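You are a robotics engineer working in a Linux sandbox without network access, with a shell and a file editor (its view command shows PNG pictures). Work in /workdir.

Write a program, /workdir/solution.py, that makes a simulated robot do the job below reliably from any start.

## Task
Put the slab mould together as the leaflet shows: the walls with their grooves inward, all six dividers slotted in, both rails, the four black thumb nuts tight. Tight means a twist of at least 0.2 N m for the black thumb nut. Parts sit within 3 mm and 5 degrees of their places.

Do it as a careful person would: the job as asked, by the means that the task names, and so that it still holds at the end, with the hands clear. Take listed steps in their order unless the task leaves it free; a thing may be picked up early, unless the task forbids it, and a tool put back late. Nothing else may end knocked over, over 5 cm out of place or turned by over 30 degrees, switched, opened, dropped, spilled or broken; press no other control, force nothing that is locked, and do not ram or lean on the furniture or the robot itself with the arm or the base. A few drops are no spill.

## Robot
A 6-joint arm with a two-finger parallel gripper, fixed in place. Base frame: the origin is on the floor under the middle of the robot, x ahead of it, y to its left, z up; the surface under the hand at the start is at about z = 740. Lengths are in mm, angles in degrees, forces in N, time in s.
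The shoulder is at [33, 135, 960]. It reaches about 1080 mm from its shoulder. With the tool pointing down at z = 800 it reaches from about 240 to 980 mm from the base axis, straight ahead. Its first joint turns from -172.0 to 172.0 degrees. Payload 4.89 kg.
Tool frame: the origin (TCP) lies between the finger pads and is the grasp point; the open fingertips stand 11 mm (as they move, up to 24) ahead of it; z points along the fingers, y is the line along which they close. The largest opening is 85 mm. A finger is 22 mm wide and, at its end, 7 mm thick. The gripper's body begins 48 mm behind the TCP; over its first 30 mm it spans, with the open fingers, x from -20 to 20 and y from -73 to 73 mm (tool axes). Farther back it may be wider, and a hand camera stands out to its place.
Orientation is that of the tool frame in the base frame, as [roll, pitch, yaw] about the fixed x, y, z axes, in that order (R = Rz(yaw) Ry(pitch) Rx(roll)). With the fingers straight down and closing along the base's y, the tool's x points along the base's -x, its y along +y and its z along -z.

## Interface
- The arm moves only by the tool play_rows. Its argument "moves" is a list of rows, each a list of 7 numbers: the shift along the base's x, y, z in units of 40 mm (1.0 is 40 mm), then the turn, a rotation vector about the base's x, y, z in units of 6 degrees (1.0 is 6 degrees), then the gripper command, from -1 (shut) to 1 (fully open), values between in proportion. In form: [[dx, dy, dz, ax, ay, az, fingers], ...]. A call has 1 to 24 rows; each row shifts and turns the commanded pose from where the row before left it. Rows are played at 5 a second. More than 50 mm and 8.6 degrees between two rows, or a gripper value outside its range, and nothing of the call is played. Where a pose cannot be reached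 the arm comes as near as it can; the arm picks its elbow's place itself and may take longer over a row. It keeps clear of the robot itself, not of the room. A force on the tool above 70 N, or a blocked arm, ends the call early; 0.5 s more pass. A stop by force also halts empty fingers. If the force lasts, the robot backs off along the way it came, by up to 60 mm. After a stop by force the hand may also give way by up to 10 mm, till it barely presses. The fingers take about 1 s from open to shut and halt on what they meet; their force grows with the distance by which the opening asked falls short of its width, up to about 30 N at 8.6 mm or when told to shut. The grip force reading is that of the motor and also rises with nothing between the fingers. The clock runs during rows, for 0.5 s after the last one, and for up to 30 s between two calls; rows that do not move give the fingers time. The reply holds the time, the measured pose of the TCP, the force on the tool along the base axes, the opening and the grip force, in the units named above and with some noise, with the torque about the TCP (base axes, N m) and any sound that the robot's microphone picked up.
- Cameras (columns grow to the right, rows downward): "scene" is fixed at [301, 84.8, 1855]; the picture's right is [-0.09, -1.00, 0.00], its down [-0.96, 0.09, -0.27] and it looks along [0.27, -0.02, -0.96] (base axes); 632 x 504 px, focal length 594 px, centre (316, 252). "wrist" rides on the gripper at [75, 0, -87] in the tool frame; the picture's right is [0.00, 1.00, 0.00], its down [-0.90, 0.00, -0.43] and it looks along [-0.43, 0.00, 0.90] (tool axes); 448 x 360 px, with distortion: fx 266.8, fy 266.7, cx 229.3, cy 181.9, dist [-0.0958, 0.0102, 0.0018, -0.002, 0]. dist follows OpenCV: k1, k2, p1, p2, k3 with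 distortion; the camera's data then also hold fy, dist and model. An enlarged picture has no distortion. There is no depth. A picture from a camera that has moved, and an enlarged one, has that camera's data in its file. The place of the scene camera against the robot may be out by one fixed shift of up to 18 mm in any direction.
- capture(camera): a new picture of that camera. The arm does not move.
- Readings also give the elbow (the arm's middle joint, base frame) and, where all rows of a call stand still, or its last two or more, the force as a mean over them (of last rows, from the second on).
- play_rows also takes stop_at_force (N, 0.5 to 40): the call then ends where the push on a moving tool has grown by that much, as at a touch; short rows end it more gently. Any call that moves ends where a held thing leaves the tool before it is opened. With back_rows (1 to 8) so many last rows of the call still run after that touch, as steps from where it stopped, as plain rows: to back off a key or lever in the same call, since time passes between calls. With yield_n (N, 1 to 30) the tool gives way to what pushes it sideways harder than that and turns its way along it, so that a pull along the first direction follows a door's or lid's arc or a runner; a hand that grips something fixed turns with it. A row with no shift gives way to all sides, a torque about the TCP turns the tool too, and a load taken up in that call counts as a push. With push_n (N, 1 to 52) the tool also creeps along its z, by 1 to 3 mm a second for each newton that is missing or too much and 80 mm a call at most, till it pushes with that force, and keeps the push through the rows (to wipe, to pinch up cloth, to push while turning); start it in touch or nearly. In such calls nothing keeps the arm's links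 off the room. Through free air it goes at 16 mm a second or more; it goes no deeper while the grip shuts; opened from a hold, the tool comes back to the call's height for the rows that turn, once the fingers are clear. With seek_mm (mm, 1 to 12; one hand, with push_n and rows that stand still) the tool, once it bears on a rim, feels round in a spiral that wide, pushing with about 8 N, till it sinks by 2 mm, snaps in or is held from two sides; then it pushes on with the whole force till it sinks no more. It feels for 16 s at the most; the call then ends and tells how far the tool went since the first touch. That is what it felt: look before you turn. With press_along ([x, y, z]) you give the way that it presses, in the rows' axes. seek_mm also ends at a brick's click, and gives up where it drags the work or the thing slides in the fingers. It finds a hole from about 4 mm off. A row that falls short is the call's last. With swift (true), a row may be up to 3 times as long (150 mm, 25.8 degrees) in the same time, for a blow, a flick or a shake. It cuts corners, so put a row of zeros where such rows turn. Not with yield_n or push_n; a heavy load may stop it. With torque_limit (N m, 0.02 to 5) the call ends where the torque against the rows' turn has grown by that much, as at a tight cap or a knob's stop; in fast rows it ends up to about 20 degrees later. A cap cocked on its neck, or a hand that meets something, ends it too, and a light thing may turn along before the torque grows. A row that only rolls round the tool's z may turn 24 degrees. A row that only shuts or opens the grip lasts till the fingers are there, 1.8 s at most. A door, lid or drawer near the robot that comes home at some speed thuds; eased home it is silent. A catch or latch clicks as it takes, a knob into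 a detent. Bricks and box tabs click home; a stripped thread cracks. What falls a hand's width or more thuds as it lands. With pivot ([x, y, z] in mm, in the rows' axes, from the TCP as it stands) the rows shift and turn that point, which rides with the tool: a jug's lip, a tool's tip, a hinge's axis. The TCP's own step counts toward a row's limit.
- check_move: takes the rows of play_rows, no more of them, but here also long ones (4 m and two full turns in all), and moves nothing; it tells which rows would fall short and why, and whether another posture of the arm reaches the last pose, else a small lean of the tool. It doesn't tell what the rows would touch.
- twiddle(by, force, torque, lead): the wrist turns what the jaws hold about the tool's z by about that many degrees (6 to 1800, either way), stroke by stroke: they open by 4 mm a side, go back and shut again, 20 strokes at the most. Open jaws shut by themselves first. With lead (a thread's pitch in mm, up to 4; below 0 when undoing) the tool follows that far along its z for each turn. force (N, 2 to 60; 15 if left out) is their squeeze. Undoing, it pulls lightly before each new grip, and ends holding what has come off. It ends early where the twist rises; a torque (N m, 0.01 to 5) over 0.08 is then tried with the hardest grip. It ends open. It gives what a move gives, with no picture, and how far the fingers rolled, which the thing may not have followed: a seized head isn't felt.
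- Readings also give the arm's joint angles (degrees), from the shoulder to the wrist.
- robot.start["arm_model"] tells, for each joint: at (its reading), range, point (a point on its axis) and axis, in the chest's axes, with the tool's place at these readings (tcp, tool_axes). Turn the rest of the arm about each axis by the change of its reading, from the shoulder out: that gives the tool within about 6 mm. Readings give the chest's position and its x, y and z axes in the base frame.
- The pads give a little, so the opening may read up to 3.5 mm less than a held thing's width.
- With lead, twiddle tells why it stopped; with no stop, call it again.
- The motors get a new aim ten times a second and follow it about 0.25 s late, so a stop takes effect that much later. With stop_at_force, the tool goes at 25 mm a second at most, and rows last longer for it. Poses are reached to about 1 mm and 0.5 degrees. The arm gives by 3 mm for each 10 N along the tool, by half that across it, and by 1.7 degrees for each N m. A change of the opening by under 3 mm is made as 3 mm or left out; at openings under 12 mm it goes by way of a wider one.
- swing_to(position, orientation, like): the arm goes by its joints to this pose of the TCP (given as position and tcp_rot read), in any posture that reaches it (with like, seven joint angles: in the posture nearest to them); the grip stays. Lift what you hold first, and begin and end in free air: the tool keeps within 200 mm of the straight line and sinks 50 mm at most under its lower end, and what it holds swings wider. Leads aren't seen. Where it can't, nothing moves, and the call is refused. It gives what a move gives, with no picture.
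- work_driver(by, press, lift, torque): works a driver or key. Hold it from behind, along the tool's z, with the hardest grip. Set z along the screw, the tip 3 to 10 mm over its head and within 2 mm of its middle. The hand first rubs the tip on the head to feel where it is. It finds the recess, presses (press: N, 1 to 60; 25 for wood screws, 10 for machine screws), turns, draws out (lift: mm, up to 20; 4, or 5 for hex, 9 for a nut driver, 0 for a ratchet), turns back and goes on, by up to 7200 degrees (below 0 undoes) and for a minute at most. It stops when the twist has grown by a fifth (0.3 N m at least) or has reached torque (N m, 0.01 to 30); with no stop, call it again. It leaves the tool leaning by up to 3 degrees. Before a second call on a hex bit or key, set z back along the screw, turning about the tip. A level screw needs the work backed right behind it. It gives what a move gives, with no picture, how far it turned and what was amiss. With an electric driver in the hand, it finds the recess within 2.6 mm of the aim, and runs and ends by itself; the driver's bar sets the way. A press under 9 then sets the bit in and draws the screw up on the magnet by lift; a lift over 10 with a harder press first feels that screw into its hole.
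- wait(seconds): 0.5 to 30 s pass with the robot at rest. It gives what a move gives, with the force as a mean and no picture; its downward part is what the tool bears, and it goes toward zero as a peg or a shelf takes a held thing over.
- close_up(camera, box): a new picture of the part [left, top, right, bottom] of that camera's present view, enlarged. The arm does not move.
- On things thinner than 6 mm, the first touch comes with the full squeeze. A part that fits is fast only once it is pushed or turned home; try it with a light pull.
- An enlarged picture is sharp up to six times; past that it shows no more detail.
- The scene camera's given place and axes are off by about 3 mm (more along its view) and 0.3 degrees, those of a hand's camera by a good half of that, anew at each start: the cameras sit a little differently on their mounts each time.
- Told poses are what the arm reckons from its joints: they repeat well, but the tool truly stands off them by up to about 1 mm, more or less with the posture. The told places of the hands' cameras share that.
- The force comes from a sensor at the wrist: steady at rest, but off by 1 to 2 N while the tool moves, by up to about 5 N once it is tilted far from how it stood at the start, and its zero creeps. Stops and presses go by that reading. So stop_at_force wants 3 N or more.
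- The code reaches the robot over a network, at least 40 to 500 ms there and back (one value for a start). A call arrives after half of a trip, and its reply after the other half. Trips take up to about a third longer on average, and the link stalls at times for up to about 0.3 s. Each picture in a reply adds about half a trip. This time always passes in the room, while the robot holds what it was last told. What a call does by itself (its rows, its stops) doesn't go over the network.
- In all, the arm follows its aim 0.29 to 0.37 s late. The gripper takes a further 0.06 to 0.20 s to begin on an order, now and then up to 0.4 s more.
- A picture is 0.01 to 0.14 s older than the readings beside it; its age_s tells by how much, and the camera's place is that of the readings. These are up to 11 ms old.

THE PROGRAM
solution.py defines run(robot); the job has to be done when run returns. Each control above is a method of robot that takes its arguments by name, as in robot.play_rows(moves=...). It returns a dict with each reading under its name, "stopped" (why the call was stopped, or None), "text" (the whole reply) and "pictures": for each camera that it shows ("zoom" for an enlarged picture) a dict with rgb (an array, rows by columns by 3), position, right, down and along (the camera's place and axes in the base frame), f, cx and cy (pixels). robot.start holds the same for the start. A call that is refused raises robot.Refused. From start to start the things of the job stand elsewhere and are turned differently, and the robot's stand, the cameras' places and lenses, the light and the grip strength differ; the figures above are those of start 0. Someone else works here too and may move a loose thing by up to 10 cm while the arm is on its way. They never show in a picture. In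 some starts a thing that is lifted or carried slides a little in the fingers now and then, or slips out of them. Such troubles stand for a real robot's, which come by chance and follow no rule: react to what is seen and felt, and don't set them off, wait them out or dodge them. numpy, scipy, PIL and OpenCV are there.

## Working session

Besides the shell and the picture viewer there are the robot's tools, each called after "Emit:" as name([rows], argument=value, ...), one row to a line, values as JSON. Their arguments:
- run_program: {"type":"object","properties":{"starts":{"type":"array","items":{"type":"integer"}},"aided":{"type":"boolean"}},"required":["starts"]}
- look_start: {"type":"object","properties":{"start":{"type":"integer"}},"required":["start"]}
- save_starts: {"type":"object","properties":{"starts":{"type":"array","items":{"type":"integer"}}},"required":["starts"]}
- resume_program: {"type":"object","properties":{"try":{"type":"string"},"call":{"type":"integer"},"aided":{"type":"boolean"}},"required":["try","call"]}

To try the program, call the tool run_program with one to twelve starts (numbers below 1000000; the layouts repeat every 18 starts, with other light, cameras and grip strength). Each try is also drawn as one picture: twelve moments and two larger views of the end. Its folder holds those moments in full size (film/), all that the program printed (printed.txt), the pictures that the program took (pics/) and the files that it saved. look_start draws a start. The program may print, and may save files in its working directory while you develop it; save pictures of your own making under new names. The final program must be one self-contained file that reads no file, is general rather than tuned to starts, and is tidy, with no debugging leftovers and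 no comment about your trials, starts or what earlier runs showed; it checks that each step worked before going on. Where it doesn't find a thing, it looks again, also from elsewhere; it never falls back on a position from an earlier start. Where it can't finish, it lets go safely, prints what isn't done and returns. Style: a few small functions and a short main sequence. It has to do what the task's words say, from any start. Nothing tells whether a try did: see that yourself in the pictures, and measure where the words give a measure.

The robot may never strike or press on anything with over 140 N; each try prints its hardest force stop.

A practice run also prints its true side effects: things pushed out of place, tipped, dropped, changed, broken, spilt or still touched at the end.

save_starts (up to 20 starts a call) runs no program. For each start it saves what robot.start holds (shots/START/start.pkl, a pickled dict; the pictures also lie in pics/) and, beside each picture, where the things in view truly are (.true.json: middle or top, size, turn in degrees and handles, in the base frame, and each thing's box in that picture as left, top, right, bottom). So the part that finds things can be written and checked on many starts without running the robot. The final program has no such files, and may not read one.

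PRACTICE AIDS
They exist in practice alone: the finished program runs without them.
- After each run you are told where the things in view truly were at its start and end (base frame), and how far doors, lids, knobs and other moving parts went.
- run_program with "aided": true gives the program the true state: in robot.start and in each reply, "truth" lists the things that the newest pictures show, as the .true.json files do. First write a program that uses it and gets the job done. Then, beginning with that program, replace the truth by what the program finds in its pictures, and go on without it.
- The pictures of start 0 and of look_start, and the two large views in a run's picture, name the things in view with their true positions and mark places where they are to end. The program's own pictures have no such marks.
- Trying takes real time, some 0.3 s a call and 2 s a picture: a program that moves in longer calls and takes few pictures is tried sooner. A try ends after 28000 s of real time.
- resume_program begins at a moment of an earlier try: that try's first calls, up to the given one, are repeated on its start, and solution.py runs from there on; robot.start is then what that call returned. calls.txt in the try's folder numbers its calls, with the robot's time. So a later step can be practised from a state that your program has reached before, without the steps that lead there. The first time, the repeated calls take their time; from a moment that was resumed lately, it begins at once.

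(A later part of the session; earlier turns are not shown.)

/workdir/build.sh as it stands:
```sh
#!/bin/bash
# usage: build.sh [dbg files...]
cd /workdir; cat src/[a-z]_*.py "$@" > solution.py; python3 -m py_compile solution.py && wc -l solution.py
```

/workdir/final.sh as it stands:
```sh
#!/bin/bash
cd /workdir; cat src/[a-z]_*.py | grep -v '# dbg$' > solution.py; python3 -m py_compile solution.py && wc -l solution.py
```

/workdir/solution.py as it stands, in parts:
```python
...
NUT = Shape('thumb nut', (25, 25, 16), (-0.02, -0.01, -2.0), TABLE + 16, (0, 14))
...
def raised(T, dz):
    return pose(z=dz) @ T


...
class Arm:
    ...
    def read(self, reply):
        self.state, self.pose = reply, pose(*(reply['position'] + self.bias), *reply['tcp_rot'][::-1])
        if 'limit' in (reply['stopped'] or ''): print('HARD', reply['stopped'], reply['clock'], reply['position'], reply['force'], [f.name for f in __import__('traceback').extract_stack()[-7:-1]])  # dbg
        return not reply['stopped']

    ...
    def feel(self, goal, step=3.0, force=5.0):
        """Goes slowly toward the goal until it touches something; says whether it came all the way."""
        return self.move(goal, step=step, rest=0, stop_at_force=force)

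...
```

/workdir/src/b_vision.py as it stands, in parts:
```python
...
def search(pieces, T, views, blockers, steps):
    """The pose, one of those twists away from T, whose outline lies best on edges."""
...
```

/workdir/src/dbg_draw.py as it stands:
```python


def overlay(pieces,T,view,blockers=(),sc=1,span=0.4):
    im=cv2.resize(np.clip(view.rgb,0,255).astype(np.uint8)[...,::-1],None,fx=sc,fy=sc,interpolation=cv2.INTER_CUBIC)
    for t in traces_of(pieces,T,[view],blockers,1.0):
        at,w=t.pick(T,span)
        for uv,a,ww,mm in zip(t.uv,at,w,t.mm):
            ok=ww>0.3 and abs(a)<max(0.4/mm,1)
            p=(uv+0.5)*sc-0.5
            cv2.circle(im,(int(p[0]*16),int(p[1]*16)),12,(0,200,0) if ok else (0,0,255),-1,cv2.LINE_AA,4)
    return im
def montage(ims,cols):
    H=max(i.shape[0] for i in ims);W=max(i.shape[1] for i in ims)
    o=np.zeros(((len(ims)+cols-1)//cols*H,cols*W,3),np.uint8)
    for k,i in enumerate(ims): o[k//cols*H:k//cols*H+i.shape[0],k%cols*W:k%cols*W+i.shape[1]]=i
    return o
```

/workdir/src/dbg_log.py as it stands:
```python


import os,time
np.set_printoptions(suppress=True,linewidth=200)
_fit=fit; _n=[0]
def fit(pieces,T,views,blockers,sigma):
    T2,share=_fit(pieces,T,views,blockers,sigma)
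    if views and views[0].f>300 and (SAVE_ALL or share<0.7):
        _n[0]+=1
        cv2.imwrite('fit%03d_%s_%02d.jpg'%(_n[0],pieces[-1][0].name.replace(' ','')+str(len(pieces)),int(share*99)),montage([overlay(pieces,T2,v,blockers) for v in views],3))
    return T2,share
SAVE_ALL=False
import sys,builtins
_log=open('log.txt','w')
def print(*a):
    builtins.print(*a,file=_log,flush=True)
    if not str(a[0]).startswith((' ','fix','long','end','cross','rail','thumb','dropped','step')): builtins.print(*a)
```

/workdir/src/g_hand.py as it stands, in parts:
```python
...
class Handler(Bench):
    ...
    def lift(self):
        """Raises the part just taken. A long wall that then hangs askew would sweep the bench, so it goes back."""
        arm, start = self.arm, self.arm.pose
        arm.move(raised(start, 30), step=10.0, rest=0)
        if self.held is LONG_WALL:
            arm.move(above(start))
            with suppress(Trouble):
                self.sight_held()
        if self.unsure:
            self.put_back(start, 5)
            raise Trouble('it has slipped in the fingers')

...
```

Emit:
run_program(starts=[216,165,157,114,234,220], aided=true)

```text
start 216: the program ran to its end; ended at 2174 s after 897 calls; force stops 0; side effects: none; picture: runs/052_start216/film.png
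truly, at the start (base frame, mm): slab mould base middle [625.0, 46.0, 784.0], turned 91.0 degrees; long wall middle [472.0, 322.0, 762.0], turned -90.0 degrees; end wall middle [741.0, -272.0, 762.0], turned -69.0 degrees; long divider middle [615.0, -293.0, 769.0], turned -103.0 degrees; clamp rail middle [710.0, 315.0, 756.0], turned -75.0 degrees; long wall middle [586.0, 364.0, 762.0], turned 83.0 degrees; end wall middle [911.0, -232.0, 762.0], turned -50.0 degrees; long divider middle [648.0, -301.0, 769.0], turned -103.0 degrees; clamp rail middle [763.0, 329.0, 756.0], turned -75.0 degrees; cross divider middle [482.0, -263.0, 769.0], turned -103.0 degrees; cross divider middle [515.0, -271.0, 769.0], turned -103.0 degrees; cross divider middle [548.0, -278.0, 769.0], turned -103.0 degrees; cross divider middle [581.0, -286.0, 769.0], turned -103.0 degrees; black thumb nut middle [849.0, 460.0, 748.0], turned -30.0 degrees; black thumb nut middle [813.0, 533.0, 748.0], turned 155.0 degrees; black thumb nut middle [845.0, 287.0, 748.0], turned 120.0 degrees
truly, at the end (base frame, mm): slab mould base middle [623.0, 46.0, 784.0], turned 91.0 degrees; long wall middle [532.0, 45.0, 782.0], turned 90.0 degrees; end wall middle [622.0, 162.0, 782.0], turned 1.0 degrees; long divider middle [596.0, 46.0, 782.0], turned -89.0 degrees; clamp rail middle [622.0, 162.0, 809.0], turned -179.0 degrees; long wall middle [714.0, 47.0, 782.0], turned -89.0 degrees; end wall middle [625.0, -70.0, 782.0], turned -179.0 degrees; long divider middle [650.0, 46.0, 782.0], turned -89.0 degrees; clamp rail middle [624.0, -70.0, 809.0], turned -180.0 degrees; cross divider middle [623.0, -20.0, 782.0], turned 0.0 degrees; cross divider middle [623.0, 112.0, 782.0], turned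 0.0 degrees; cross divider middle [623.0, 68.0, 782.0], turned 0.0 degrees; cross divider middle [624.0, 24.0, 782.0], turned 0.0 degrees; black thumb nut middle [528.0, 161.0, 822.0], turned 151.0 degrees; black thumb nut middle [531.0, -71.0, 822.0], turned -53.0 degrees; black thumb nut middle [718.0, -69.0, 822.0], turned 64.0 degrees
The mould is together, and 4 of its 4 nuts are tight.

start 165: the program ran to its end; ended at 2502 s after 970 calls; force stops 0; side effects: none; picture: runs/052_start165/film.png
truly, at the start (base frame, mm): slab mould base middle [480.0, -217.0, 784.0], turned 144.0 degrees; long wall middle [702.0, -23.0, 762.0], turned -170.0 degrees; end wall middle [668.0, -431.0, 762.0], turned -144.0 degrees; long divider middle [394.0, -534.0, 769.0], turned -134.0 degrees; clamp rail middle [933.0, -83.0, 756.0], turned -138.0 degrees; long wall middle [882.0, -39.0, 762.0], turned 44.0 degrees; end wall middle [607.0, -757.0, 762.0], turned 114.0 degrees; long divider middle [418.0, -557.0, 769.0], turned -134.0 degrees; clamp rail middle [969.0, -123.0, 756.0], turned -138.0 degrees; cross divider middle [296.0, -440.0, 769.0], turned -134.0 degrees; cross divider middle [320.0, -463.0, 769.0], turned -134.0 degrees; cross divider middle [345.0, -487.0, 769.0], turned -134.0 degrees; cross divider middle [369.0, -510.0, 769.0], turned -134.0 degrees; black thumb nut middle [877.0, -271.0, 748.0], turned -180.0 degrees; black thumb nut middle [810.0, -232.0, 748.0], turned -137.0 degrees; black thumb nut middle [954.0, -229.0, 748.0], turned 88.0 degrees
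truly, at the end (base frame, mm): slab mould base middle [479.0, -215.0, 784.0], turned 144.0 degrees; long wall middle [532.0, -141.0, 782.0], turned -36.0 degrees; end wall middle [573.0, -282.0, 782.0], turned -126.0 degrees; long divider middle [495.0, -193.0, 782.0], turned -35.0 degrees; clamp rail middle [573.0, -283.0, 809.0], turned 54.0 degrees; long wall middle [425.0, -289.0, 782.0], turned 144.0 degrees; end wall middle [385.0, -148.0, 782.0], turned 54.0 degrees; long divider middle [463.0, -237.0, 782.0], turned -35.0 degrees; clamp rail middle [384.0, -148.0, 809.0], turned 54.0 degrees; cross divider middle [497.0, -228.0, 782.0], turned -126.0 degrees; cross divider middle [460.0, -202.0, 782.0], turned -126.0 degrees; cross divider middle [533.0, -253.0, 782.0], turned -126.0 degrees; cross divider middle [425.0, -177.0, 782.0], turned -126.0 degrees; black thumb nut middle [627.0, -207.0, 822.0], turned 160.0 degrees; black thumb nut middle [330.0, -223.0, 822.0], turned 17.0 degrees; black thumb nut middle [439.0, -71.0, 822.0], turned -92.0 degrees
The mould is together, and 4 of its 4 nuts are tight.

start 157: the program ran to its end; ended at 2388 s after 909 calls; force stops 0; side effects: none; picture: runs/052_start157/film.png
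truly, at the start (base frame, mm): slab mould base middle [590.0, -15.0, 784.0], turned -173.0 degrees; long wall middle [496.0, 290.0, 762.0], turned -72.0 degrees; end wall middle [754.0, -258.0, 762.0], turned -78.0 degrees; long divider middle [652.0, -333.0, 769.0], turned -101.0 degrees; clamp rail middle [667.0, 322.0, 756.0], turned -97.0 degrees; long wall middle [586.0, 347.0, 762.0], turned 91.0 degrees; end wall middle [872.0, -351.0, 762.0], turned -44.0 degrees; long divider middle [685.0, -339.0, 769.0], turned -101.0 degrees; clamp rail middle [720.0, 315.0, 756.0], turned -97.0 degrees; cross divider middle [518.0, -306.0, 769.0], turned -101.0 degrees; cross divider middle [552.0, -313.0, 769.0], turned -101.0 degrees; cross divider middle [585.0, -319.0, 769.0], turned -101.0 degrees; cross divider middle [618.0, -326.0, 769.0], turned -101.0 degrees; black thumb nut middle [754.0, 158.0, 748.0], turned 34.0 degrees; black thumb nut middle [836.0, 207.0, 748.0], turned -36.0 degrees; black thumb nut middle [869.0, 271.0, 748.0], turned -135.0 degrees
truly, at the end (base frame, mm): slab mould base middle [589.0, -14.0, 784.0], turned -173.0 degrees; long wall middle [579.0, 76.0, 782.0], turned 7.0 degrees; end wall middle [705.0, -1.0, 782.0], turned -84.0 degrees; long divider middle [586.0, 12.0, 782.0], turned 7.0 degrees; clamp rail middle [704.0, 0.0, 809.0], turned 96.0 degrees; long wall middle [600.0, -105.0, 782.0], turned -173.0 degrees; end wall middle [475.0, -28.0, 782.0], turned 97.0 degrees; long divider middle [593.0, -42.0, 782.0], turned 7.0 degrees; clamp rail middle [474.0, -28.0, 809.0], turned 97.0 degrees; cross divider middle [611.0, -13.0, 782.0], turned -83.0 degrees; cross divider middle [567.0, -18.0, 782.0], turned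 -83.0 degrees; cross divider middle [655.0, -8.0, 782.0], turned -83.0 degrees; cross divider middle [524.0, -23.0, 782.0], turned -83.0 degrees; black thumb nut middle [693.0, 93.0, 822.0], turned 7.0 degrees; black thumb nut middle [463.0, 65.0, 822.0], turned -169.0 degrees; black thumb nut middle [715.0, -93.0, 822.0], turned 172.0 degrees
The mould is together, and 4 of its 4 nuts are tight.

start 114: the program ran to its end; ended at 2156 s after 864 calls; force stops 0; side effects: none; picture: runs/052_start114/film.png
truly, at the start (base frame, mm): slab mould base middle [606.0, -152.0, 784.0], turned 93.0 degrees; long wall middle [316.0, 45.0, 762.0], turned -116.0 degrees; end wall middle [709.0, -439.0, 762.0], turned -88.0 degrees; long divider middle [611.0, -452.0, 769.0], turned -100.0 degrees; clamp rail middle [652.0, 133.0, 756.0], turned -72.0 degrees; long wall middle [550.0, 184.0, 762.0], turned 81.0 degrees; end wall middle [877.0, -484.0, 762.0], turned 153.0 degrees; long divider middle [644.0, -458.0, 769.0], turned -100.0 degrees; clamp rail middle [704.0, 150.0, 756.0], turned -72.0 degrees; cross divider middle [477.0, -428.0, 769.0], turned -100.0 degrees; cross divider middle [510.0, -434.0, 769.0], turned -100.0 degrees; cross divider middle [544.0, -440.0, 769.0], turned -100.0 degrees; cross divider middle [577.0, -446.0, 769.0], turned -100.0 degrees; black thumb nut middle [850.0, 200.0, 748.0], turned 1.0 degrees; black thumb nut middle [678.0, 305.0, 748.0], turned 95.0 degrees; black thumb nut middle [753.0, 289.0, 748.0], turned 130.0 degrees
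truly, at the end (base frame, mm): slab mould base middle [604.0, -152.0, 784.0], turned 93.0 degrees; long wall middle [696.0, -147.0, 782.0], turned -87.0 degrees; end wall middle [599.0, -36.0, 782.0], turned 3.0 degrees; long divider middle [579.0, -153.0, 782.0], turned -87.0 degrees; clamp rail middle [599.0, -36.0, 809.0], turned 2.0 degrees; long wall middle [513.0, -156.0, 782.0], turned 93.0 degrees; end wall middle [611.0, -267.0, 782.0], turned -177.0 degrees; long divider middle [633.0, -150.0, 782.0], turned -87.0 degrees; clamp rail middle [609.0, -267.0, 809.0], turned 2.0 degrees; cross divider middle [609.0, -217.0, 782.0], turned 2.0 degrees; cross divider middle [603.0, -85.0, 782.0], turned 2.0 degrees; cross divider middle [604.0, -130.0, 782.0], turned 2.0 degrees; cross divider middle [607.0, -174.0, 782.0], turned 2.0 degrees; black thumb nut middle [703.0, -263.0, 822.0], turned -54.0 degrees; black thumb nut middle [692.0, -31.0, 822.0], turned 74.0 degrees; black thumb nut middle [505.0, -40.0, 822.0], turned -84.0 degrees
The mould is together, and 4 of its 4 nuts are tight.

start 234: the program ran to its end; ended at 1334 s after 759 calls; force stops 0; side effects: none; picture: runs/052_start234/film.png
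truly, at the start (base frame, mm): slab mould base middle [625.0, 45.0, 784.0], turned 91.0 degrees; long wall middle [472.0, 322.0, 762.0], turned -90.0 degrees; end wall middle [741.0, -273.0, 762.0], turned -69.0 degrees; long divider middle [614.0, -294.0, 769.0], turned -103.0 degrees; clamp rail middle [711.0, 315.0, 756.0], turned -75.0 degrees; long wall middle [587.0, 364.0, 762.0], turned 83.0 degrees; end wall middle [910.0, -232.0, 762.0], turned -50.0 degrees; long divider middle [648.0, -301.0, 769.0], turned -103.0 degrees; clamp rail middle [763.0, 329.0, 756.0], turned -75.0 degrees; cross divider middle [482.0, -264.0, 769.0], turned -103.0 degrees; cross divider middle [515.0, -271.0, 769.0], turned -103.0 degrees; cross divider middle [548.0, -279.0, 769.0], turned -103.0 degrees; cross divider middle [581.0, -286.0, 769.0], turned -103.0 degrees; black thumb nut middle [849.0, 459.0, 748.0], turned -30.0 degrees; black thumb nut middle [813.0, 533.0, 748.0], turned 155.0 degrees; black thumb nut middle [845.0, 287.0, 748.0], turned 120.0 degrees
truly, at the end (base frame, mm): slab mould base middle [624.0, 45.0, 784.0], turned 91.0 degrees; long wall middle [533.0, 45.0, 782.0], turned 90.0 degrees; end wall middle [624.0, 161.0, 782.0], turned 0.0 degrees; long divider middle [597.0, 45.0, 782.0], turned -90.0 degrees; clamp rail middle [623.0, 162.0, 809.0], turned -179.0 degrees; long wall middle [716.0, 46.0, 782.0], turned -89.0 degrees; end wall middle [625.0, -71.0, 782.0], turned -180.0 degrees; long divider middle [651.0, 45.0, 782.0], turned -90.0 degrees; clamp rail middle [625.0, -71.0, 809.0], turned 0.0 degrees; cross divider middle [625.0, -21.0, 782.0], turned 1.0 degrees; cross divider middle [624.0, 111.0, 782.0], turned 1.0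 degrees; cross divider middle [624.0, 67.0, 782.0], turned 1.0 degrees; cross divider middle [624.0, 24.0, 782.0], turned 1.0 degrees; black thumb nut middle [849.0, 459.0, 748.0], turned -30.0 degrees; black thumb nut middle [813.0, 533.0, 748.0], turned 155.0 degrees; black thumb nut middle [719.0, -70.0, 822.0], turned 51.0 degrees
Stopped: enough. Not in place: thumb nut, thumb nut, thumb nut, thumb nut.

start 220: the program ran to its end; ended at 2169 s after 855 calls; force stops 0; side effects: none; picture: runs/052_start220/film.png
truly, at the start (base frame, mm): slab mould base middle [578.0, -226.0, 784.0], turned -92.0 degrees; long wall middle [345.0, -136.0, 762.0], turned 62.0 degrees; end wall middle [435.0, -542.0, 762.0], turned -122.0 degrees; long divider middle [661.0, -527.0, 769.0], turned -91.0 degrees; clamp rail middle [587.0, 142.0, 756.0], turned -94.0 degrees; long wall middle [391.0, 137.0, 762.0], turned 170.0 degrees; end wall middle [851.0, -522.0, 762.0], turned 138.0 degrees; long divider middle [695.0, -527.0, 769.0], turned -91.0 degrees; clamp rail middle [641.0, 138.0, 756.0], turned -94.0 degrees; cross divider middle [525.0, -526.0, 769.0], turned -91.0 degrees; cross divider middle [559.0, -526.0, 769.0], turned -91.0 degrees; cross divider middle [593.0, -527.0, 769.0], turned -91.0 degrees; cross divider middle [627.0, -527.0, 769.0], turned -91.0 degrees; black thumb nut middle [732.0, 140.0, 748.0], turned -111.0 degrees; black thumb nut middle [820.0, 63.0, 748.0], turned -93.0 degrees; black thumb nut middle [608.0, 1.0, 748.0], turned -11.0 degrees
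truly, at the end (base frame, mm): slab mould base middle [577.0, -225.0, 784.0], turned -92.0 degrees; long wall middle [486.0, -222.0, 782.0], turned 88.0 degrees; end wall middle [582.0, -109.0, 782.0], turned -2.0 degrees; long divider middle [550.0, -224.0, 782.0], turned -92.0 degrees; clamp rail middle [582.0, -109.0, 809.0], turned 178.0 degrees; long wall middle [668.0, -229.0, 782.0], turned -92.0 degrees; end wall middle [573.0, -341.0, 782.0], turned 178.0 degrees; long divider middle [604.0, -226.0, 782.0], turned -92.0 degrees; clamp rail middle [572.0, -341.0, 809.0], turned 177.0 degrees; cross divider middle [575.0, -291.0, 782.0], turned -2.0 degrees; cross divider middle [578.0, -203.0, 782.0], turned -2.0 degrees; cross divider middle [577.0, -247.0, 782.0], turned -2.0 degrees; cross divider middle [580.0, -159.0, 782.0], turned -2.0 degrees; black thumb nut middle [675.0, -113.0, 822.0], turned -173.0 degrees; black thumb nut middle [478.0, -337.0, 822.0], turned 165.0 degrees; black thumb nut middle [665.0, -345.0, 822.0], turned -78.0 degrees
The mould is together, and 4 of its 4 nuts are tight.
```

```bash
cd /workdir; for s in 216 165 157 114 220; do echo "== $s"; grep -E "twiddle|^step thumb|HARD|load|^(long|end|cross|rail|thumb)" runs/052_start$s/log.txt | sed 's/twiddle \[.*\]//; s/the twist at the wrist rose to the torque asked for/TIGHT/; s/it turns too hard, or the strokes slip, at about/slip/; s/step thumb nut/\n/' | tr '\n' ';' | sed 's/  */ /g; s/;;/\n/g'; echo; done; echo == 234; tail -32 runs/052_start234/log.txt | cut -c1-170
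```

```text
== 216
; 862.4; None 1050.0 7; None 1050.0 7; slip 0.27 N m 209.0 4; TIGHT 422.0 7
 1130.8;thumb nut: the fingers missed the thumb nut;thumb nut: the thumb nut needs a better grip; None 1060.0 7; None 1060.0 7; None 627.0 8; TIGHT 184.0 4
 1549.7;thumb nut: the thumb nut needs a better grip; None 1060.0 7; None 1060.0 7; slip 0.31 N m 169.0 5; TIGHT 448.0 8
 1897.0; None 1050.0 7; None 1050.0 7; slip 0.28 N m 110.0 3; slip 0.31 N m 152.0 4; TIGHT 235.0 4;
== 165
; 1319.8; None 1060.0 7; None 1060.0 7; TIGHT 251.0 4
 1558.5; None 1060.0 7; None 1060.0 7; TIGHT 200.0 4
 1809.0;thumb nut: the thumb nut needs a better grip; None 1060.0 7; None 1060.0 7; TIGHT 410.0 7
 2140.5;thumb nut: the thumb nut needs a better grip; None 1050.0 7; None 1050.0 7; TIGHT 561.0 8;
== 157
long wall: stopped in row 4: the held thing left the tool; load True 2.0 50.4;cross divider: stopped in row 3: the held thing left the tool
 1134.2; None 1060.0 7; None 1060.0 7; slip 0.32 N m 86.0 3; TIGHT 212.0 5
 1386.7; None 1060.0 7; None 1060.0 7; slip 0.34 N m 221.0 4; None 880.0 6; None 579.0 7; None 701.0 8; TIGHT 16.0 2
 1827.2; None 1050.0 7; None 1050.0 7; TIGHT 233.0 5
 2062.5; None 1060.0 7; None 1060.0 7; None 643.0 7; TIGHT 425.0 7;
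== 114
; 1113.9; None 1060.0 7; None 1060.0 7; TIGHT 407.0 6
 1372.3; None 1060.0 7; None 1060.0 7; TIGHT 580.0 6
 1635.5; None 1050.0 7; None 1050.0 7; TIGHT 267.0 4
 1881.6; None 1050.0 7; None 1050.0 7; slip 0.33 N m 110.0 3; TIGHT 161.0 4;
== 220
; 1215.9; None 1040.0 7; None 1040.0 7; TIGHT 95.0 3
 1449.1; None 1050.0 7; None 1050.0 7; TIGHT 99.0 3
 1680.1; None 1040.0 7; None 1040.0 7; TIGHT 95.0 3
 1918.9; None 1040.0 7; None 1040.0 7; TIGHT 95.0 3;
== 234
  held [ 0.14  0.01 -0.36  0.   -0.19  0.02] 1.0 19.9 921.9
  mould [ 0.14  0.01 -0.02  0.    0.    0.02] 0.79 4
  settle [ 0.24 -0.27 -0.18  0.17 -0.06 -0.01] 8
  held [-0.   -0.03 -0.16  0.   -0.19 -0.01] 0.96 19.9 945.7
  lower True [-0.15  0.24 -0.03] [-0.06  0.16 -0.05] [0.2, 0.1, -0.1] [0.0, -0.1, -0.04]
  press True 0.4
step thumb nut 962.7
  grip 6.2 0.0 25.0 True 0 [ 0.  0. 10.]
  loose [ 0.06  0.24 -0.02  0.03  0.01  0.  ] [0.86] 1
  grip 6.1 0.0 25.0 True 0 [ 0.  0. 10.]
  closed 25.2 [0.2, 0.2, -0.7] 34.9 [ 0.31 -0.17 -0.42 -0.16  0.17  0.15]
  held [-0.14  0.83 -0.84 -0.   -0.    0.  ] 1.0 25.2 991.7
  mould [-0.04  0.32 -0.09 -0.    0.01  0.01] 0.92 4
  settle [0.11 0.2  0.41 0.01 0.05 0.06] 4
  held [-0.11  0.7  -0.69 -0.   -0.    0.  ] 0.94 25.2 1005.0
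  lower False [ 0.03 -0.12 -0.07] [ 0.39 -0.34  5.01] [0.6, -0.3, -0.6] [-0.03, 0.01, 0.02]
  twiddle [ -0.1  -0.3   1.2  -1.4   0.7 150.1] None 1050.0 7
  twiddle [  0.1   0.    2.    0.8  -0.6 149.5] None 1050.0 7
  twiddle [  0.2  -0.1  -0.1   0.3   0.  101.3] the twist at the wrist rose to the torque asked for 77.0 3
  press True 0.4
thumb nut: the thumb nut is not down in its seat
  hunt 0 [719.7 -69.4 822.3] 1 0.76 [1, 1, 1, 1] True
  grip 8.8 -1.5 25.0 False 0 [-0.  0. 11.]
  closed 25.5 [0.5, -1.3, -0.4] 34.6 [ 0.02  0.04  3.87 -0.05 -0.16  0.04]
  load False 0.7 -0.1
thumb nut: it is caught
  hunt 0 [719.8 -69.4 822. ] 6 0.75 [1, 1, 1, 1] True
  grip 9.9 0.2 25.0 False 0 [-2.  0. 11.]
  closed 25.2 [1.0, 0.6, 1.9] 34.8 [-0.23 -0.01  4.67 -0.05 -0.12  0.14]
  load False 0.3 -0.1
thumb nut: it is caught
Stopped: enough. Not in place: thumb nut, thumb nut, thumb nut, thumb nut.
```

```bash
cd /workdir; python3 - <<'E'
import glob,re,numpy as np,collections
v=collections.defaultdict(list)
for f in glob.glob('runs/03[6-9]*/log.txt')+glob.glob('runs/04*/log.txt'):
    step=None; h=False
    for l in open(f):
        if l.startswith('step'): step=l.rsplit(' ',1)[0][5:]
        if l.startswith('  hunt'): h=True
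        if l.startswith('  loose'): h=False
        if l.startswith('  closed') and h: v[step].append(eval(re.search(r'\[.*?\]',l).group())[2])
for k,a in v.items(): print(k,len(a),np.percentile(a,[0,10,50,90,100]))
E
```

```text
end wall 56 [-1.3 -0.4  0.6  3.   6.2]
thumb nut 112 [-1.8  -0.1   1.8   4.54  8.6 ]
long divider 33 [-1.5  -0.04  0.7   6.16  7.7 ]
rail 4 [-0.3  -0.06  0.6   3.29  4.4 ]
long wall 54 [-1.2  -0.77  0.6   1.3   2.5 ]
cross divider 23 [-0.6  -0.28  0.5   6.46 10.3 ]
```

```bash
cd /workdir; python3 - <<'E'
def sub(f,a,b):
    s=open(f).read(); assert s.count(a)==1,(f,a,s.count(a)); open(f,'w').write(s.replace(a,b))
g='src/g_hand.py'
sub(g,"""        arm, start = self.arm, self.arm.pose
        free = arm.feel(raised(start, 50), step=5.0, force=6 if self.held is NUT else 18)
""","""        arm, start, bearing = self.arm, self.arm.pose, max(self.arm.state['force'][2] - self.tare, 0)
        free = arm.feel(raised(start, 50), step=5.0, force=min(bearing + (6 if self.held is NUT else 18), 30))
""")
E
./final.sh; awk 'length>120' solution.py; ./build.sh src/dbg_draw.py src/dbg_log.py src/dbg_inject.py
```

```text
1577 solution.py
1714 solution.py
```

Emit:
run_program(starts=[237,240,243,246,249,252,238,239,242,247], aided=true)

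```text
start 237: the program ran to its end; ended at 2348 s after 1272 calls; force stops 0; side effects: none; picture: runs/053_start237/film.png
truly, at the start (base frame, mm): slab mould base middle [480.0, -217.0, 784.0], turned 144.0 degrees; long wall middle [702.0, -23.0, 762.0], turned -170.0 degrees; end wall middle [668.0, -431.0, 762.0], turned -144.0 degrees; long divider middle [394.0, -534.0, 769.0], turned -134.0 degrees; clamp rail middle [933.0, -83.0, 756.0], turned -138.0 degrees; long wall middle [882.0, -39.0, 762.0], turned 44.0 degrees; end wall middle [607.0, -757.0, 762.0], turned 114.0 degrees; long divider middle [418.0, -557.0, 769.0], turned -134.0 degrees; clamp rail middle [969.0, -123.0, 756.0], turned -138.0 degrees; cross divider middle [296.0, -440.0, 769.0], turned -134.0 degrees; cross divider middle [320.0, -463.0, 769.0], turned -134.0 degrees; cross divider middle [345.0, -487.0, 769.0], turned -134.0 degrees; cross divider middle [369.0, -510.0, 769.0], turned -134.0 degrees; black thumb nut middle [877.0, -271.0, 748.0], turned -180.0 degrees; black thumb nut middle [810.0, -232.0, 748.0], turned -137.0 degrees; black thumb nut middle [954.0, -229.0, 748.0], turned 88.0 degrees
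truly, at the end (base frame, mm): slab mould base middle [480.0, -217.0, 784.0], turned 144.0 degrees; long wall middle [534.0, -143.0, 782.0], turned -36.0 degrees; end wall middle [575.0, -285.0, 782.0], turned -126.0 degrees; long divider middle [497.0, -196.0, 782.0], turned -36.0 degrees; clamp rail middle [862.0, 45.0, 756.0], turned -146.0 degrees; long wall middle [427.0, -291.0, 782.0], turned 144.0 degrees; end wall middle [386.0, -150.0, 782.0], turned 54.0 degrees; long divider middle [465.0, -240.0, 782.0], turned -36.0 degrees; clamp rail middle [891.0, 23.0, 756.0], turned -138.0 degrees; cross divider middle [498.0, -230.0, 782.0], turned -126.0 degrees; cross divider middle [463.0, -204.0, 782.0], turned -126.0 degrees; cross divider middle [534.0, -256.0, 782.0], turned -126.0 degrees; cross divider middle [427.0, -179.0, 782.0], turned -126.0 degrees; black thumb nut middle [877.0, -271.0, 748.0], turned -180.0 degrees; black thumb nut middle [810.0, -232.0, 748.0], turned -137.0 degrees; black thumb nut middle [954.0, -229.0, 748.0], turned 88.0 degrees
Stopped: one rail is nowhere to be seen. Not in place: rail, rail, thumb nut, thumb nut, thumb nut, thumb nut.

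start 240: the program ran to its end; ended at 931 s after 451 calls; force stops 0; side effects: slab side on the floor; picture: runs/053_start240/film.png
truly, at the start (base frame, mm): slab mould base middle [606.0, -152.0, 784.0], turned 93.0 degrees; long wall middle [316.0, 45.0, 762.0], turned -116.0 degrees; end wall middle [709.0, -439.0, 762.0], turned -88.0 degrees; long divider middle [611.0, -452.0, 769.0], turned -100.0 degrees; clamp rail middle [652.0, 134.0, 756.0], turned -72.0 degrees; long wall middle [550.0, 184.0, 762.0], turned 81.0 degrees; end wall middle [878.0, -484.0, 762.0], turned 153.0 degrees; long divider middle [644.0, -458.0, 769.0], turned -100.0 degrees; clamp rail middle [704.0, 150.0, 756.0], turned -72.0 degrees; cross divider middle [477.0, -428.0, 769.0], turned -100.0 degrees; cross divider middle [511.0, -434.0, 769.0], turned -100.0 degrees; cross divider middle [544.0, -440.0, 769.0], turned -100.0 degrees; cross divider middle [578.0, -446.0, 769.0], turned -100.0 degrees; black thumb nut middle [850.0, 200.0, 748.0], turned 1.0 degrees; black thumb nut middle [678.0, 305.0, 748.0], turned 95.0 degrees; black thumb nut middle [753.0, 289.0, 748.0], turned 130.0 degrees
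truly, at the end (base frame, mm): slab mould base middle [606.0, -152.0, 784.0], turned 93.0 degrees; long wall middle [182.0, 274.0, 36.0], turned 101.0 degrees; end wall middle [709.0, -439.0, 762.0], turned -88.0 degrees; long divider middle [611.0, -452.0, 769.0], turned -100.0 degrees; clamp rail middle [652.0, 134.0, 756.0], turned -72.0 degrees; long wall middle [479.0, 289.0, 762.0], turned -55.0 degrees; end wall middle [878.0, -484.0, 762.0], turned 153.0 degrees; long divider middle [644.0, -458.0, 769.0], turned -100.0 degrees; clamp rail middle [704.0, 150.0, 756.0], turned -72.0 degrees; cross divider middle [477.0, -428.0, 769.0], turned -100.0 degrees; cross divider middle [511.0, -434.0, 769.0], turned -100.0 degrees; cross divider middle [544.0, -440.0, 769.0], turned -100.0 degrees; cross divider middle [578.0, -446.0, 769.0], turned -100.0 degrees; black thumb nut middle [850.0, 200.0, 748.0], turned 1.0 degrees; black thumb nut middle [678.0, 305.0, 748.0], turned 95.0 degrees; black thumb nut middle [753.0, 289.0, 748.0], turned 130.0 degrees
Stopped: one long wall is nowhere to be seen. Not in place: long wall, long wall, end wall, end wall, long divider, long divider, cross divider, cross divider, cross divider, cross divider, rail, rail, thumb nut, thumb nut, thumb nut, thumb nut.

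start 243: the program ran to its end; ended at 3123 s after 1194 calls; force stops 0; side effects: none; picture: runs/053_start243/film.png
truly, at the start (base frame, mm): slab mould base middle [537.0, -104.0, 784.0], turned -91.0 degrees; long wall middle [355.0, 279.0, 762.0], turned -127.0 degrees; end wall middle [674.0, -416.0, 762.0], turned -104.0 degrees; long divider middle [528.0, -404.0, 769.0], turned -108.0 degrees; clamp rail middle [620.0, 166.0, 756.0], turned -90.0 degrees; long wall middle [530.0, 225.0, 762.0], turned 104.0 degrees; end wall middle [830.0, -409.0, 762.0], turned -163.0 degrees; long divider middle [561.0, -414.0, 769.0], turned -108.0 degrees; clamp rail middle [674.0, 166.0, 756.0], turned -90.0 degrees; cross divider middle [399.0, -360.0, 769.0], turned -108.0 degrees; cross divider middle [432.0, -371.0, 769.0], turned -108.0 degrees; cross divider middle [464.0, -382.0, 769.0], turned -108.0 degrees; cross divider middle [496.0, -393.0, 769.0], turned -108.0 degrees; black thumb nut middle [863.0, 288.0, 748.0], turned -70.0 degrees; black thumb nut middle [626.0, 400.0, 748.0], turned -51.0 degrees; black thumb nut middle [790.0, 204.0, 748.0], turned 153.0 degrees
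truly, at the end (base frame, mm): slab mould base middle [536.0, -103.0, 784.0], turned -91.0 degrees; long wall middle [628.0, -106.0, 782.0], turned -91.0 degrees; end wall middle [538.0, 12.0, 782.0], turned -1.0 degrees; long divider middle [509.0, -104.0, 782.0], turned -91.0 degrees; clamp rail middle [539.0, 12.0, 809.0], turned 179.0 degrees; long wall middle [444.0, -102.0, 782.0], turned 89.0 degrees; end wall middle [534.0, -221.0, 782.0], turned 179.0 degrees; long divider middle [563.0, -106.0, 782.0], turned -91.0 degrees; clamp rail middle [533.0, -219.0, 809.0], turned 179.0 degrees; cross divider middle [537.0, -39.0, 782.0], turned -2.0 degrees; cross divider middle [536.0, -127.0, 782.0], turned -2.0 degrees; cross divider middle [536.0, -83.0, 782.0], turned -2.0 degrees; cross divider middle [535.0, -171.0, 782.0], turned -2.0 degrees; black thumb nut middle [440.0, -217.0, 822.0], turned -151.0 degrees; black thumb nut middle [632.0, 10.0, 822.0], turned -117.0 degrees; black thumb nut middle [446.0, 15.0, 822.0], turned -126.0 degrees
The mould is together, and 4 of its 4 nuts are tight.

start 246: the program ran to its end; ended at 3224 s after 1313 calls; force stops 0; side effects: none; picture: runs/053_start246/film.png
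truly, at the start (base frame, mm): slab mould base middle [620.0, -81.0, 784.0], turned -6.0 degrees; long wall middle [470.0, 286.0, 762.0], turned -107.0 degrees; end wall middle [772.0, -374.0, 762.0], turned -70.0 degrees; long divider middle [653.0, -350.0, 769.0], turned -73.0 degrees; clamp rail middle [716.0, 250.0, 756.0], turned -90.0 degrees; long wall middle [600.0, 213.0, 762.0], turned -86.0 degrees; end wall middle [886.0, -381.0, 762.0], turned 71.0 degrees; long divider middle [685.0, -340.0, 769.0], turned -73.0 degrees; clamp rail middle [770.0, 250.0, 756.0], turned -90.0 degrees; cross divider middle [522.0, -389.0, 769.0], turned -73.0 degrees; cross divider middle [555.0, -379.0, 769.0], turned -73.0 degrees; cross divider middle [588.0, -369.0, 769.0], turned -73.0 degrees; cross divider middle [620.0, -360.0, 769.0], turned -73.0 degrees; black thumb nut middle [724.0, 85.0, 748.0], turned 26.0 degrees; black thumb nut middle [793.0, 425.0, 748.0], turned 72.0 degrees; black thumb nut middle [673.0, 411.0, 748.0], turned -6.0 degrees
truly, at the end (base frame, mm): slab mould base middle [618.0, -80.0, 784.0], turned -6.0 degrees; long wall middle [628.0, 10.0, 782.0], turned -6.0 degrees; end wall middle [503.0, -68.0, 782.0], turned 84.0 degrees; long divider middle [622.0, -54.0, 782.0], turned -6.0 degrees; clamp rail middle [504.0, -69.0, 809.0], turned 84.0 degrees; long wall middle [609.0, -171.0, 782.0], turned 174.0 degrees; end wall middle [734.0, -93.0, 782.0], turned 84.0 degrees; long divider middle [617.0, -108.0, 782.0], turned -6.0 degrees; clamp rail middle [734.0, -92.0, 809.0], turned -96.0 degrees; cross divider middle [685.0, -88.0, 782.0], turned -96.0 degrees; cross divider middle [553.0, -75.0, 782.0], turned 84.0 degrees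; cross divider middle [641.0, -83.0, 782.0], turned -96.0 degrees; cross divider middle [597.0, -79.0, 782.0], turned -96.0 degrees; black thumb nut middle [743.0, 1.0, 822.0], turned -98.0 degrees; black thumb nut middle [512.0, 24.0, 822.0], turned -4.0 degrees; black thumb nut middle [494.0, -162.0, 822.0], turned -151.0 degrees
The mould is together, and 4 of its 4 nuts are tight.

start 249: the program ran to its end; ended at 2731 s after 1088 calls; force stops 0; side effects: none; picture: runs/053_start249/film.png
truly, at the start (base frame, mm): slab mould base middle [514.0, -182.0, 784.0], turned -179.0 degrees; long wall middle [520.0, 100.0, 762.0], turned 123.0 degrees; end wall middle [818.0, -430.0, 762.0], turned 94.0 degrees; long divider middle [605.0, -545.0, 769.0], turned -102.0 degrees; clamp rail middle [717.0, 117.0, 756.0], turned -89.0 degrees; long wall middle [658.0, 115.0, 762.0], turned 88.0 degrees; end wall middle [754.0, -143.0, 762.0], turned -63.0 degrees; long divider middle [638.0, -552.0, 769.0], turned -102.0 degrees; clamp rail middle [771.0, 118.0, 756.0], turned -89.0 degrees; cross divider middle [472.0, -516.0, 769.0], turned -102.0 degrees; cross divider middle [505.0, -523.0, 769.0], turned -102.0 degrees; cross divider middle [538.0, -531.0, 769.0], turned -102.0 degrees; cross divider middle [572.0, -538.0, 769.0], turned -102.0 degrees; black thumb nut middle [964.0, 134.0, 748.0], turned -163.0 degrees; black thumb nut middle [854.0, 65.0, 748.0], turned 173.0 degrees; black thumb nut middle [910.0, 51.0, 748.0], turned -141.0 degrees
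truly, at the end (base frame, mm): slab mould base middle [513.0, -181.0, 784.0], turned -179.0 degrees; long wall middle [511.0, -90.0, 782.0], turned 1.0 degrees; end wall middle [396.0, -183.0, 782.0], turned 91.0 degrees; long divider middle [512.0, -155.0, 782.0], turned -179.0 degrees; clamp rail middle [628.0, -180.0, 809.0], turned 91.0 degrees; long wall middle [514.0, -272.0, 782.0], turned -179.0 degrees; end wall middle [629.0, -180.0, 782.0], turned -89.0 degrees; long divider middle [513.0, -209.0, 782.0], turned 1.0 degrees; clamp rail middle [396.0, -183.0, 809.0], turned 91.0 degrees; cross divider middle [534.0, -181.0, 782.0], turned -89.0 degrees; cross divider middle [490.0, -182.0, 782.0], turned -89.0 degrees; cross divider middle [578.0, -181.0, 782.0], turned -89.0 degrees; cross divider middle [446.0, -183.0, 782.0], turned -89.0 degrees; black thumb nut middle [630.0, -272.0, 822.0], turned -48.0 degrees; black thumb nut middle [398.0, -276.0, 822.0], turned 99.0 degrees; black thumb nut middle [627.0, -85.0, 822.0], turned 93.0 degrees
The mould is together, and 4 of its 4 nuts are tight.

start 252: the program ran to its end; ended at 3450 s after 1233 calls; force stops 0; side effects: none; picture: runs/053_start252/film.png
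truly, at the start (base frame, mm): slab mould base middle [625.0, 46.0, 784.0], turned 91.0 degrees; long wall middle [472.0, 322.0, 762.0], turned -90.0 degrees; end wall middle [741.0, -272.0, 762.0], turned -69.0 degrees; long divider middle [615.0, -293.0, 769.0], turned -103.0 degrees; clamp rail middle [710.0, 315.0, 756.0], turned -75.0 degrees; long wall middle [586.0, 364.0, 762.0], turned 83.0 degrees; end wall middle [911.0, -232.0, 762.0], turned -50.0 degrees; long divider middle [648.0, -301.0, 769.0], turned -103.0 degrees; clamp rail middle [763.0, 329.0, 756.0], turned -75.0 degrees; cross divider middle [482.0, -263.0, 769.0], turned -103.0 degrees; cross divider middle [515.0, -271.0, 769.0], turned -103.0 degrees; cross divider middle [548.0, -278.0, 769.0], turned -103.0 degrees; cross divider middle [581.0, -286.0, 769.0], turned -103.0 degrees; black thumb nut middle [849.0, 460.0, 748.0], turned -30.0 degrees; black thumb nut middle [813.0, 533.0, 748.0], turned 155.0 degrees; black thumb nut middle [845.0, 287.0, 748.0], turned 120.0 degrees
truly, at the end (base frame, mm): slab mould base middle [623.0, 46.0, 784.0], turned 91.0 degrees; long wall middle [533.0, 45.0, 782.0], turned 91.0 degrees; long divider middle [596.0, 45.0, 782.0], turned -89.0 degrees; clamp rail middle [622.0, 162.0, 809.0], turned 1.0 degrees; long wall middle [714.0, 47.0, 782.0], turned -89.0 degrees; end wall middle [625.0, -70.0, 782.0], turned -179.0 degrees; long divider middle [650.0, 46.0, 782.0], turned -89.0 degrees; clamp rail middle [625.0, -70.0, 809.0], turned -179.0 degrees; cross divider middle [622.0, 112.0, 782.0], turned 1.0 degrees; cross divider middle [623.0, 24.0, 782.0], turned 1.0 degrees; cross divider middle [624.0, -20.0, 782.0], turned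 -179.0 degrees; cross divider middle [623.0, 68.0, 782.0], turned -179.0 degrees; black thumb nut middle [715.0, 163.0, 822.0], turned -25.0 degrees; black thumb nut middle [718.0, -69.0, 822.0], turned -100.0 degrees; black thumb nut middle [528.0, 161.0, 822.0], turned -5.0 degrees; rail rest middle [733.0, 325.0, 746.0], turned -74.0 degrees
The mould is together, and 4 of its 4 nuts are tight.

start 238: the program ran to its end; ended at 1812 s after 805 calls; force stops 0; side effects: none; picture: runs/053_start238/film.png
truly, at the start (base frame, mm): slab mould base middle [578.0, -226.0, 784.0], turned -92.0 degrees; long wall middle [345.0, -136.0, 762.0], turned 62.0 degrees; end wall middle [435.0, -542.0, 762.0], turned -122.0 degrees; long divider middle [661.0, -527.0, 769.0], turned -91.0 degrees; clamp rail middle [587.0, 142.0, 756.0], turned -94.0 degrees; long wall middle [391.0, 137.0, 762.0], turned 170.0 degrees; end wall middle [851.0, -522.0, 762.0], turned 138.0 degrees; long divider middle [695.0, -527.0, 769.0], turned -91.0 degrees; clamp rail middle [641.0, 138.0, 756.0], turned -94.0 degrees; cross divider middle [525.0, -526.0, 769.0], turned -91.0 degrees; cross divider middle [559.0, -526.0, 769.0], turned -91.0 degrees; cross divider middle [593.0, -527.0, 769.0], turned -91.0 degrees; cross divider middle [627.0, -527.0, 769.0], turned -91.0 degrees; black thumb nut middle [732.0, 140.0, 748.0], turned -111.0 degrees; black thumb nut middle [820.0, 63.0, 748.0], turned -93.0 degrees; black thumb nut middle [608.0, 1.0, 748.0], turned -11.0 degrees
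truly, at the end (base frame, mm): slab mould base middle [576.0, -225.0, 784.0], turned -92.0 degrees; long wall middle [485.0, -221.0, 782.0], turned 88.0 degrees; end wall middle [581.0, -109.0, 782.0], turned -2.0 degrees; long divider middle [550.0, -224.0, 782.0], turned -93.0 degrees; clamp rail middle [581.0, -109.0, 809.0], turned 178.0 degrees; long wall middle [667.0, -229.0, 782.0], turned -92.0 degrees; end wall middle [571.0, -341.0, 782.0], turned 177.0 degrees; long divider middle [604.0, -226.0, 782.0], turned -93.0 degrees; clamp rail middle [571.0, -340.0, 809.0], turned 178.0 degrees; cross divider middle [574.0, -291.0, 782.0], turned -2.0 degrees; cross divider middle [576.0, -247.0, 782.0], turned -2.0 degrees; cross divider middle [578.0, -203.0, 782.0], turned -2.0 degrees; cross divider middle [579.0, -159.0, 782.0], turned -2.0 degrees; black thumb nut middle [674.0, -113.0, 822.0], turned -173.0 degrees; black thumb nut middle [478.0, -337.0, 822.0], turned 171.0 degrees; black thumb nut middle [665.0, -345.0, 822.0], turned -73.0 degrees
The mould is together, and 4 of its 4 nuts are tight.

start 239: the program ran to its end; ended at 3014 s after 1383 calls; force stops 0; side effects: none; picture: runs/053_start239/film.png
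truly, at the start (base frame, mm): slab mould base middle [649.0, -155.0, 784.0], turned -174.0 degrees; long wall middle [403.0, 28.0, 762.0], turned -109.0 degrees; end wall middle [769.0, -422.0, 762.0], turned -92.0 degrees; long divider middle [649.0, -460.0, 769.0], turned -105.0 degrees; clamp rail middle [683.0, 141.0, 756.0], turned -85.0 degrees; long wall middle [607.0, 171.0, 762.0], turned 89.0 degrees; end wall middle [891.0, -502.0, 762.0], turned -14.0 degrees; long divider middle [681.0, -469.0, 769.0], turned -105.0 degrees; clamp rail middle [737.0, 146.0, 756.0], turned -85.0 degrees; cross divider middle [517.0, -425.0, 769.0], turned -105.0 degrees; cross divider middle [550.0, -434.0, 769.0], turned -105.0 degrees; cross divider middle [583.0, -443.0, 769.0], turned -105.0 degrees; cross divider middle [616.0, -452.0, 769.0], turned -105.0 degrees; black thumb nut middle [753.0, 373.0, 748.0], turned -121.0 degrees; black thumb nut middle [835.0, 131.0, 748.0], turned -172.0 degrees; black thumb nut middle [505.0, 20.0, 748.0], turned 146.0 degrees
truly, at the end (base frame, mm): slab mould base middle [649.0, -155.0, 784.0], turned -174.0 degrees; long wall middle [640.0, -65.0, 782.0], turned 6.0 degrees; end wall middle [764.0, -144.0, 782.0], turned -84.0 degrees; long divider middle [646.0, -129.0, 782.0], turned 6.0 degrees; clamp rail middle [763.0, -144.0, 809.0], turned -84.0 degrees; long wall middle [658.0, -246.0, 782.0], turned -174.0 degrees; end wall middle [534.0, -167.0, 782.0], turned 96.0 degrees; long divider middle [651.0, -183.0, 782.0], turned 6.0 degrees; clamp rail middle [533.0, -167.0, 809.0], turned -84.0 degrees; cross divider middle [583.0, -163.0, 782.0], turned -84.0 degrees; cross divider middle [627.0, -158.0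, 782.0], turned -84.0 degrees; cross divider middle [670.0, -154.0, 782.0], turned -84.0 degrees; cross divider middle [714.0, -150.0, 782.0], turned -84.0 degrees; black thumb nut middle [753.0, 373.0, 748.0], turned -121.0 degrees; black thumb nut middle [835.0, 131.0, 748.0], turned -172.0 degrees; black thumb nut middle [646.0, 437.0, 752.0], turned 92.0 degrees
Stopped: one thumb nut is nowhere to be seen. Not in place: thumb nut, thumb nut, thumb nut, thumb nut.

start 242: the program ran to its end; ended at 7371 s after 2947 calls; force stops 0; side effects: none; picture: runs/053_start242/film.png
truly, at the start (base frame, mm): slab mould base middle [418.0, -188.0, 784.0], turned -6.0 degrees; long wall middle [356.0, 265.0, 762.0], turned 142.0 degrees; end wall middle [342.0, -476.0, 762.0], turned 136.0 degrees; long divider middle [639.0, -441.0, 769.0], turned -94.0 degrees; clamp rail middle [645.0, 121.0, 756.0], turned -89.0 degrees; long wall middle [507.0, 111.0, 762.0], turned 94.0 degrees; end wall middle [882.0, -374.0, 762.0], turned -3.0 degrees; long divider middle [673.0, -443.0, 769.0], turned -94.0 degrees; clamp rail middle [699.0, 122.0, 756.0], turned -89.0 degrees; cross divider middle [504.0, -432.0, 769.0], turned -94.0 degrees; cross divider middle [538.0, -434.0, 769.0], turned -94.0 degrees; cross divider middle [572.0, -436.0, 769.0], turned -94.0 degrees; cross divider middle [605.0, -438.0, 769.0], turned -94.0 degrees; black thumb nut middle [692.0, 426.0, 748.0], turned -128.0 degrees; black thumb nut middle [871.0, 209.0, 748.0], turned 171.0 degrees; black thumb nut middle [758.0, 169.0, 748.0], turned -71.0 degrees
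truly, at the end (base frame, mm): slab mould base middle [417.0, -186.0, 784.0], turned -6.0 degrees; long wall middle [427.0, -96.0, 782.0], turned -6.0 degrees; end wall middle [301.0, -175.0, 782.0], turned 84.0 degrees; long divider middle [414.0, -214.0, 782.0], turned -6.0 degrees; clamp rail middle [301.0, -174.0, 809.0], turned -96.0 degrees; long wall middle [407.0, -277.0, 782.0], turned 174.0 degrees; end wall middle [532.0, -199.0, 782.0], turned -97.0 degrees; long divider middle [420.0, -160.0, 782.0], turned -6.0 degrees; clamp rail middle [532.0, -199.0, 809.0], turned -96.0 degrees; cross divider middle [395.0, -184.0, 782.0], turned -95.0 degrees; cross divider middle [439.0, -189.0, 782.0], turned -95.0 degrees; cross divider middle [351.0, -180.0, 782.0], turned -95.0 degrees; cross divider middle [482.0, -194.0, 782.0], turned -95.0 degrees; black thumb nut middle [311.0, -82.0, 822.0], turned -85.0 degrees; black thumb nut middle [522.0, -291.0, 822.0], turned 88.0 degrees; black thumb nut middle [292.0, -268.0, 822.0], turned 177.0 degrees
The mould is together, and 4 of its 4 nuts are tight.

start 247: the program ran to its end; ended at 2571 s after 1098 calls; force stops 0; side effects: none; picture: runs/053_start247/film.png
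truly, at the start (base frame, mm): slab mould base middle [590.0, -15.0, 784.0], turned -173.0 degrees; long wall middle [496.0, 290.0, 762.0], turned -72.0 degrees; end wall middle [754.0, -258.0, 762.0], turned -78.0 degrees; long divider middle [652.0, -333.0, 769.0], turned -101.0 degrees; clamp rail middle [666.0, 322.0, 756.0], turned -97.0 degrees; long wall middle [585.0, 347.0, 762.0], turned 92.0 degrees; end wall middle [872.0, -351.0, 762.0], turned -44.0 degrees; long divider middle [685.0, -339.0, 769.0], turned -101.0 degrees; clamp rail middle [720.0, 316.0, 756.0], turned -97.0 degrees; cross divider middle [519.0, -306.0, 769.0], turned -101.0 degrees; cross divider middle [552.0, -313.0, 769.0], turned -101.0 degrees; cross divider middle [585.0, -319.0, 769.0], turned -101.0 degrees; cross divider middle [619.0, -326.0, 769.0], turned -101.0 degrees; black thumb nut middle [754.0, 158.0, 748.0], turned 34.0 degrees; black thumb nut middle [836.0, 207.0, 748.0], turned -36.0 degrees; black thumb nut middle [869.0, 271.0, 748.0], turned -135.0 degrees
truly, at the end (base frame, mm): slab mould base middle [589.0, -13.0, 784.0], turned -173.0 degrees; long wall middle [577.0, 77.0, 782.0], turned 7.0 degrees; end wall middle [704.0, 0.0, 782.0], turned -83.0 degrees; long divider middle [586.0, 12.0, 782.0], turned 7.0 degrees; clamp rail middle [704.0, 0.0, 809.0], turned 97.0 degrees; long wall middle [600.0, -104.0, 782.0], turned -173.0 degrees; end wall middle [473.0, -29.0, 782.0], turned 97.0 degrees; long divider middle [593.0, -41.0, 782.0], turned 7.0 degrees; clamp rail middle [474.0, -28.0, 809.0], turned 97.0 degrees; cross divider middle [611.0, -12.0, 782.0], turned -83.0 degrees; cross divider middle [567.0, -17.0, 782.0], turned -83.0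 degrees; cross divider middle [655.0, -7.0, 782.0], turned -83.0 degrees; cross divider middle [524.0, -23.0, 782.0], turned -83.0 degrees; black thumb nut middle [485.0, -121.0, 822.0], turned -31.0 degrees; black thumb nut middle [462.0, 65.0, 822.0], turned 171.0 degrees; black thumb nut middle [715.0, -92.0, 822.0], turned 159.0 degrees
The mould is together, and 4 of its 4 nuts are tight.
```

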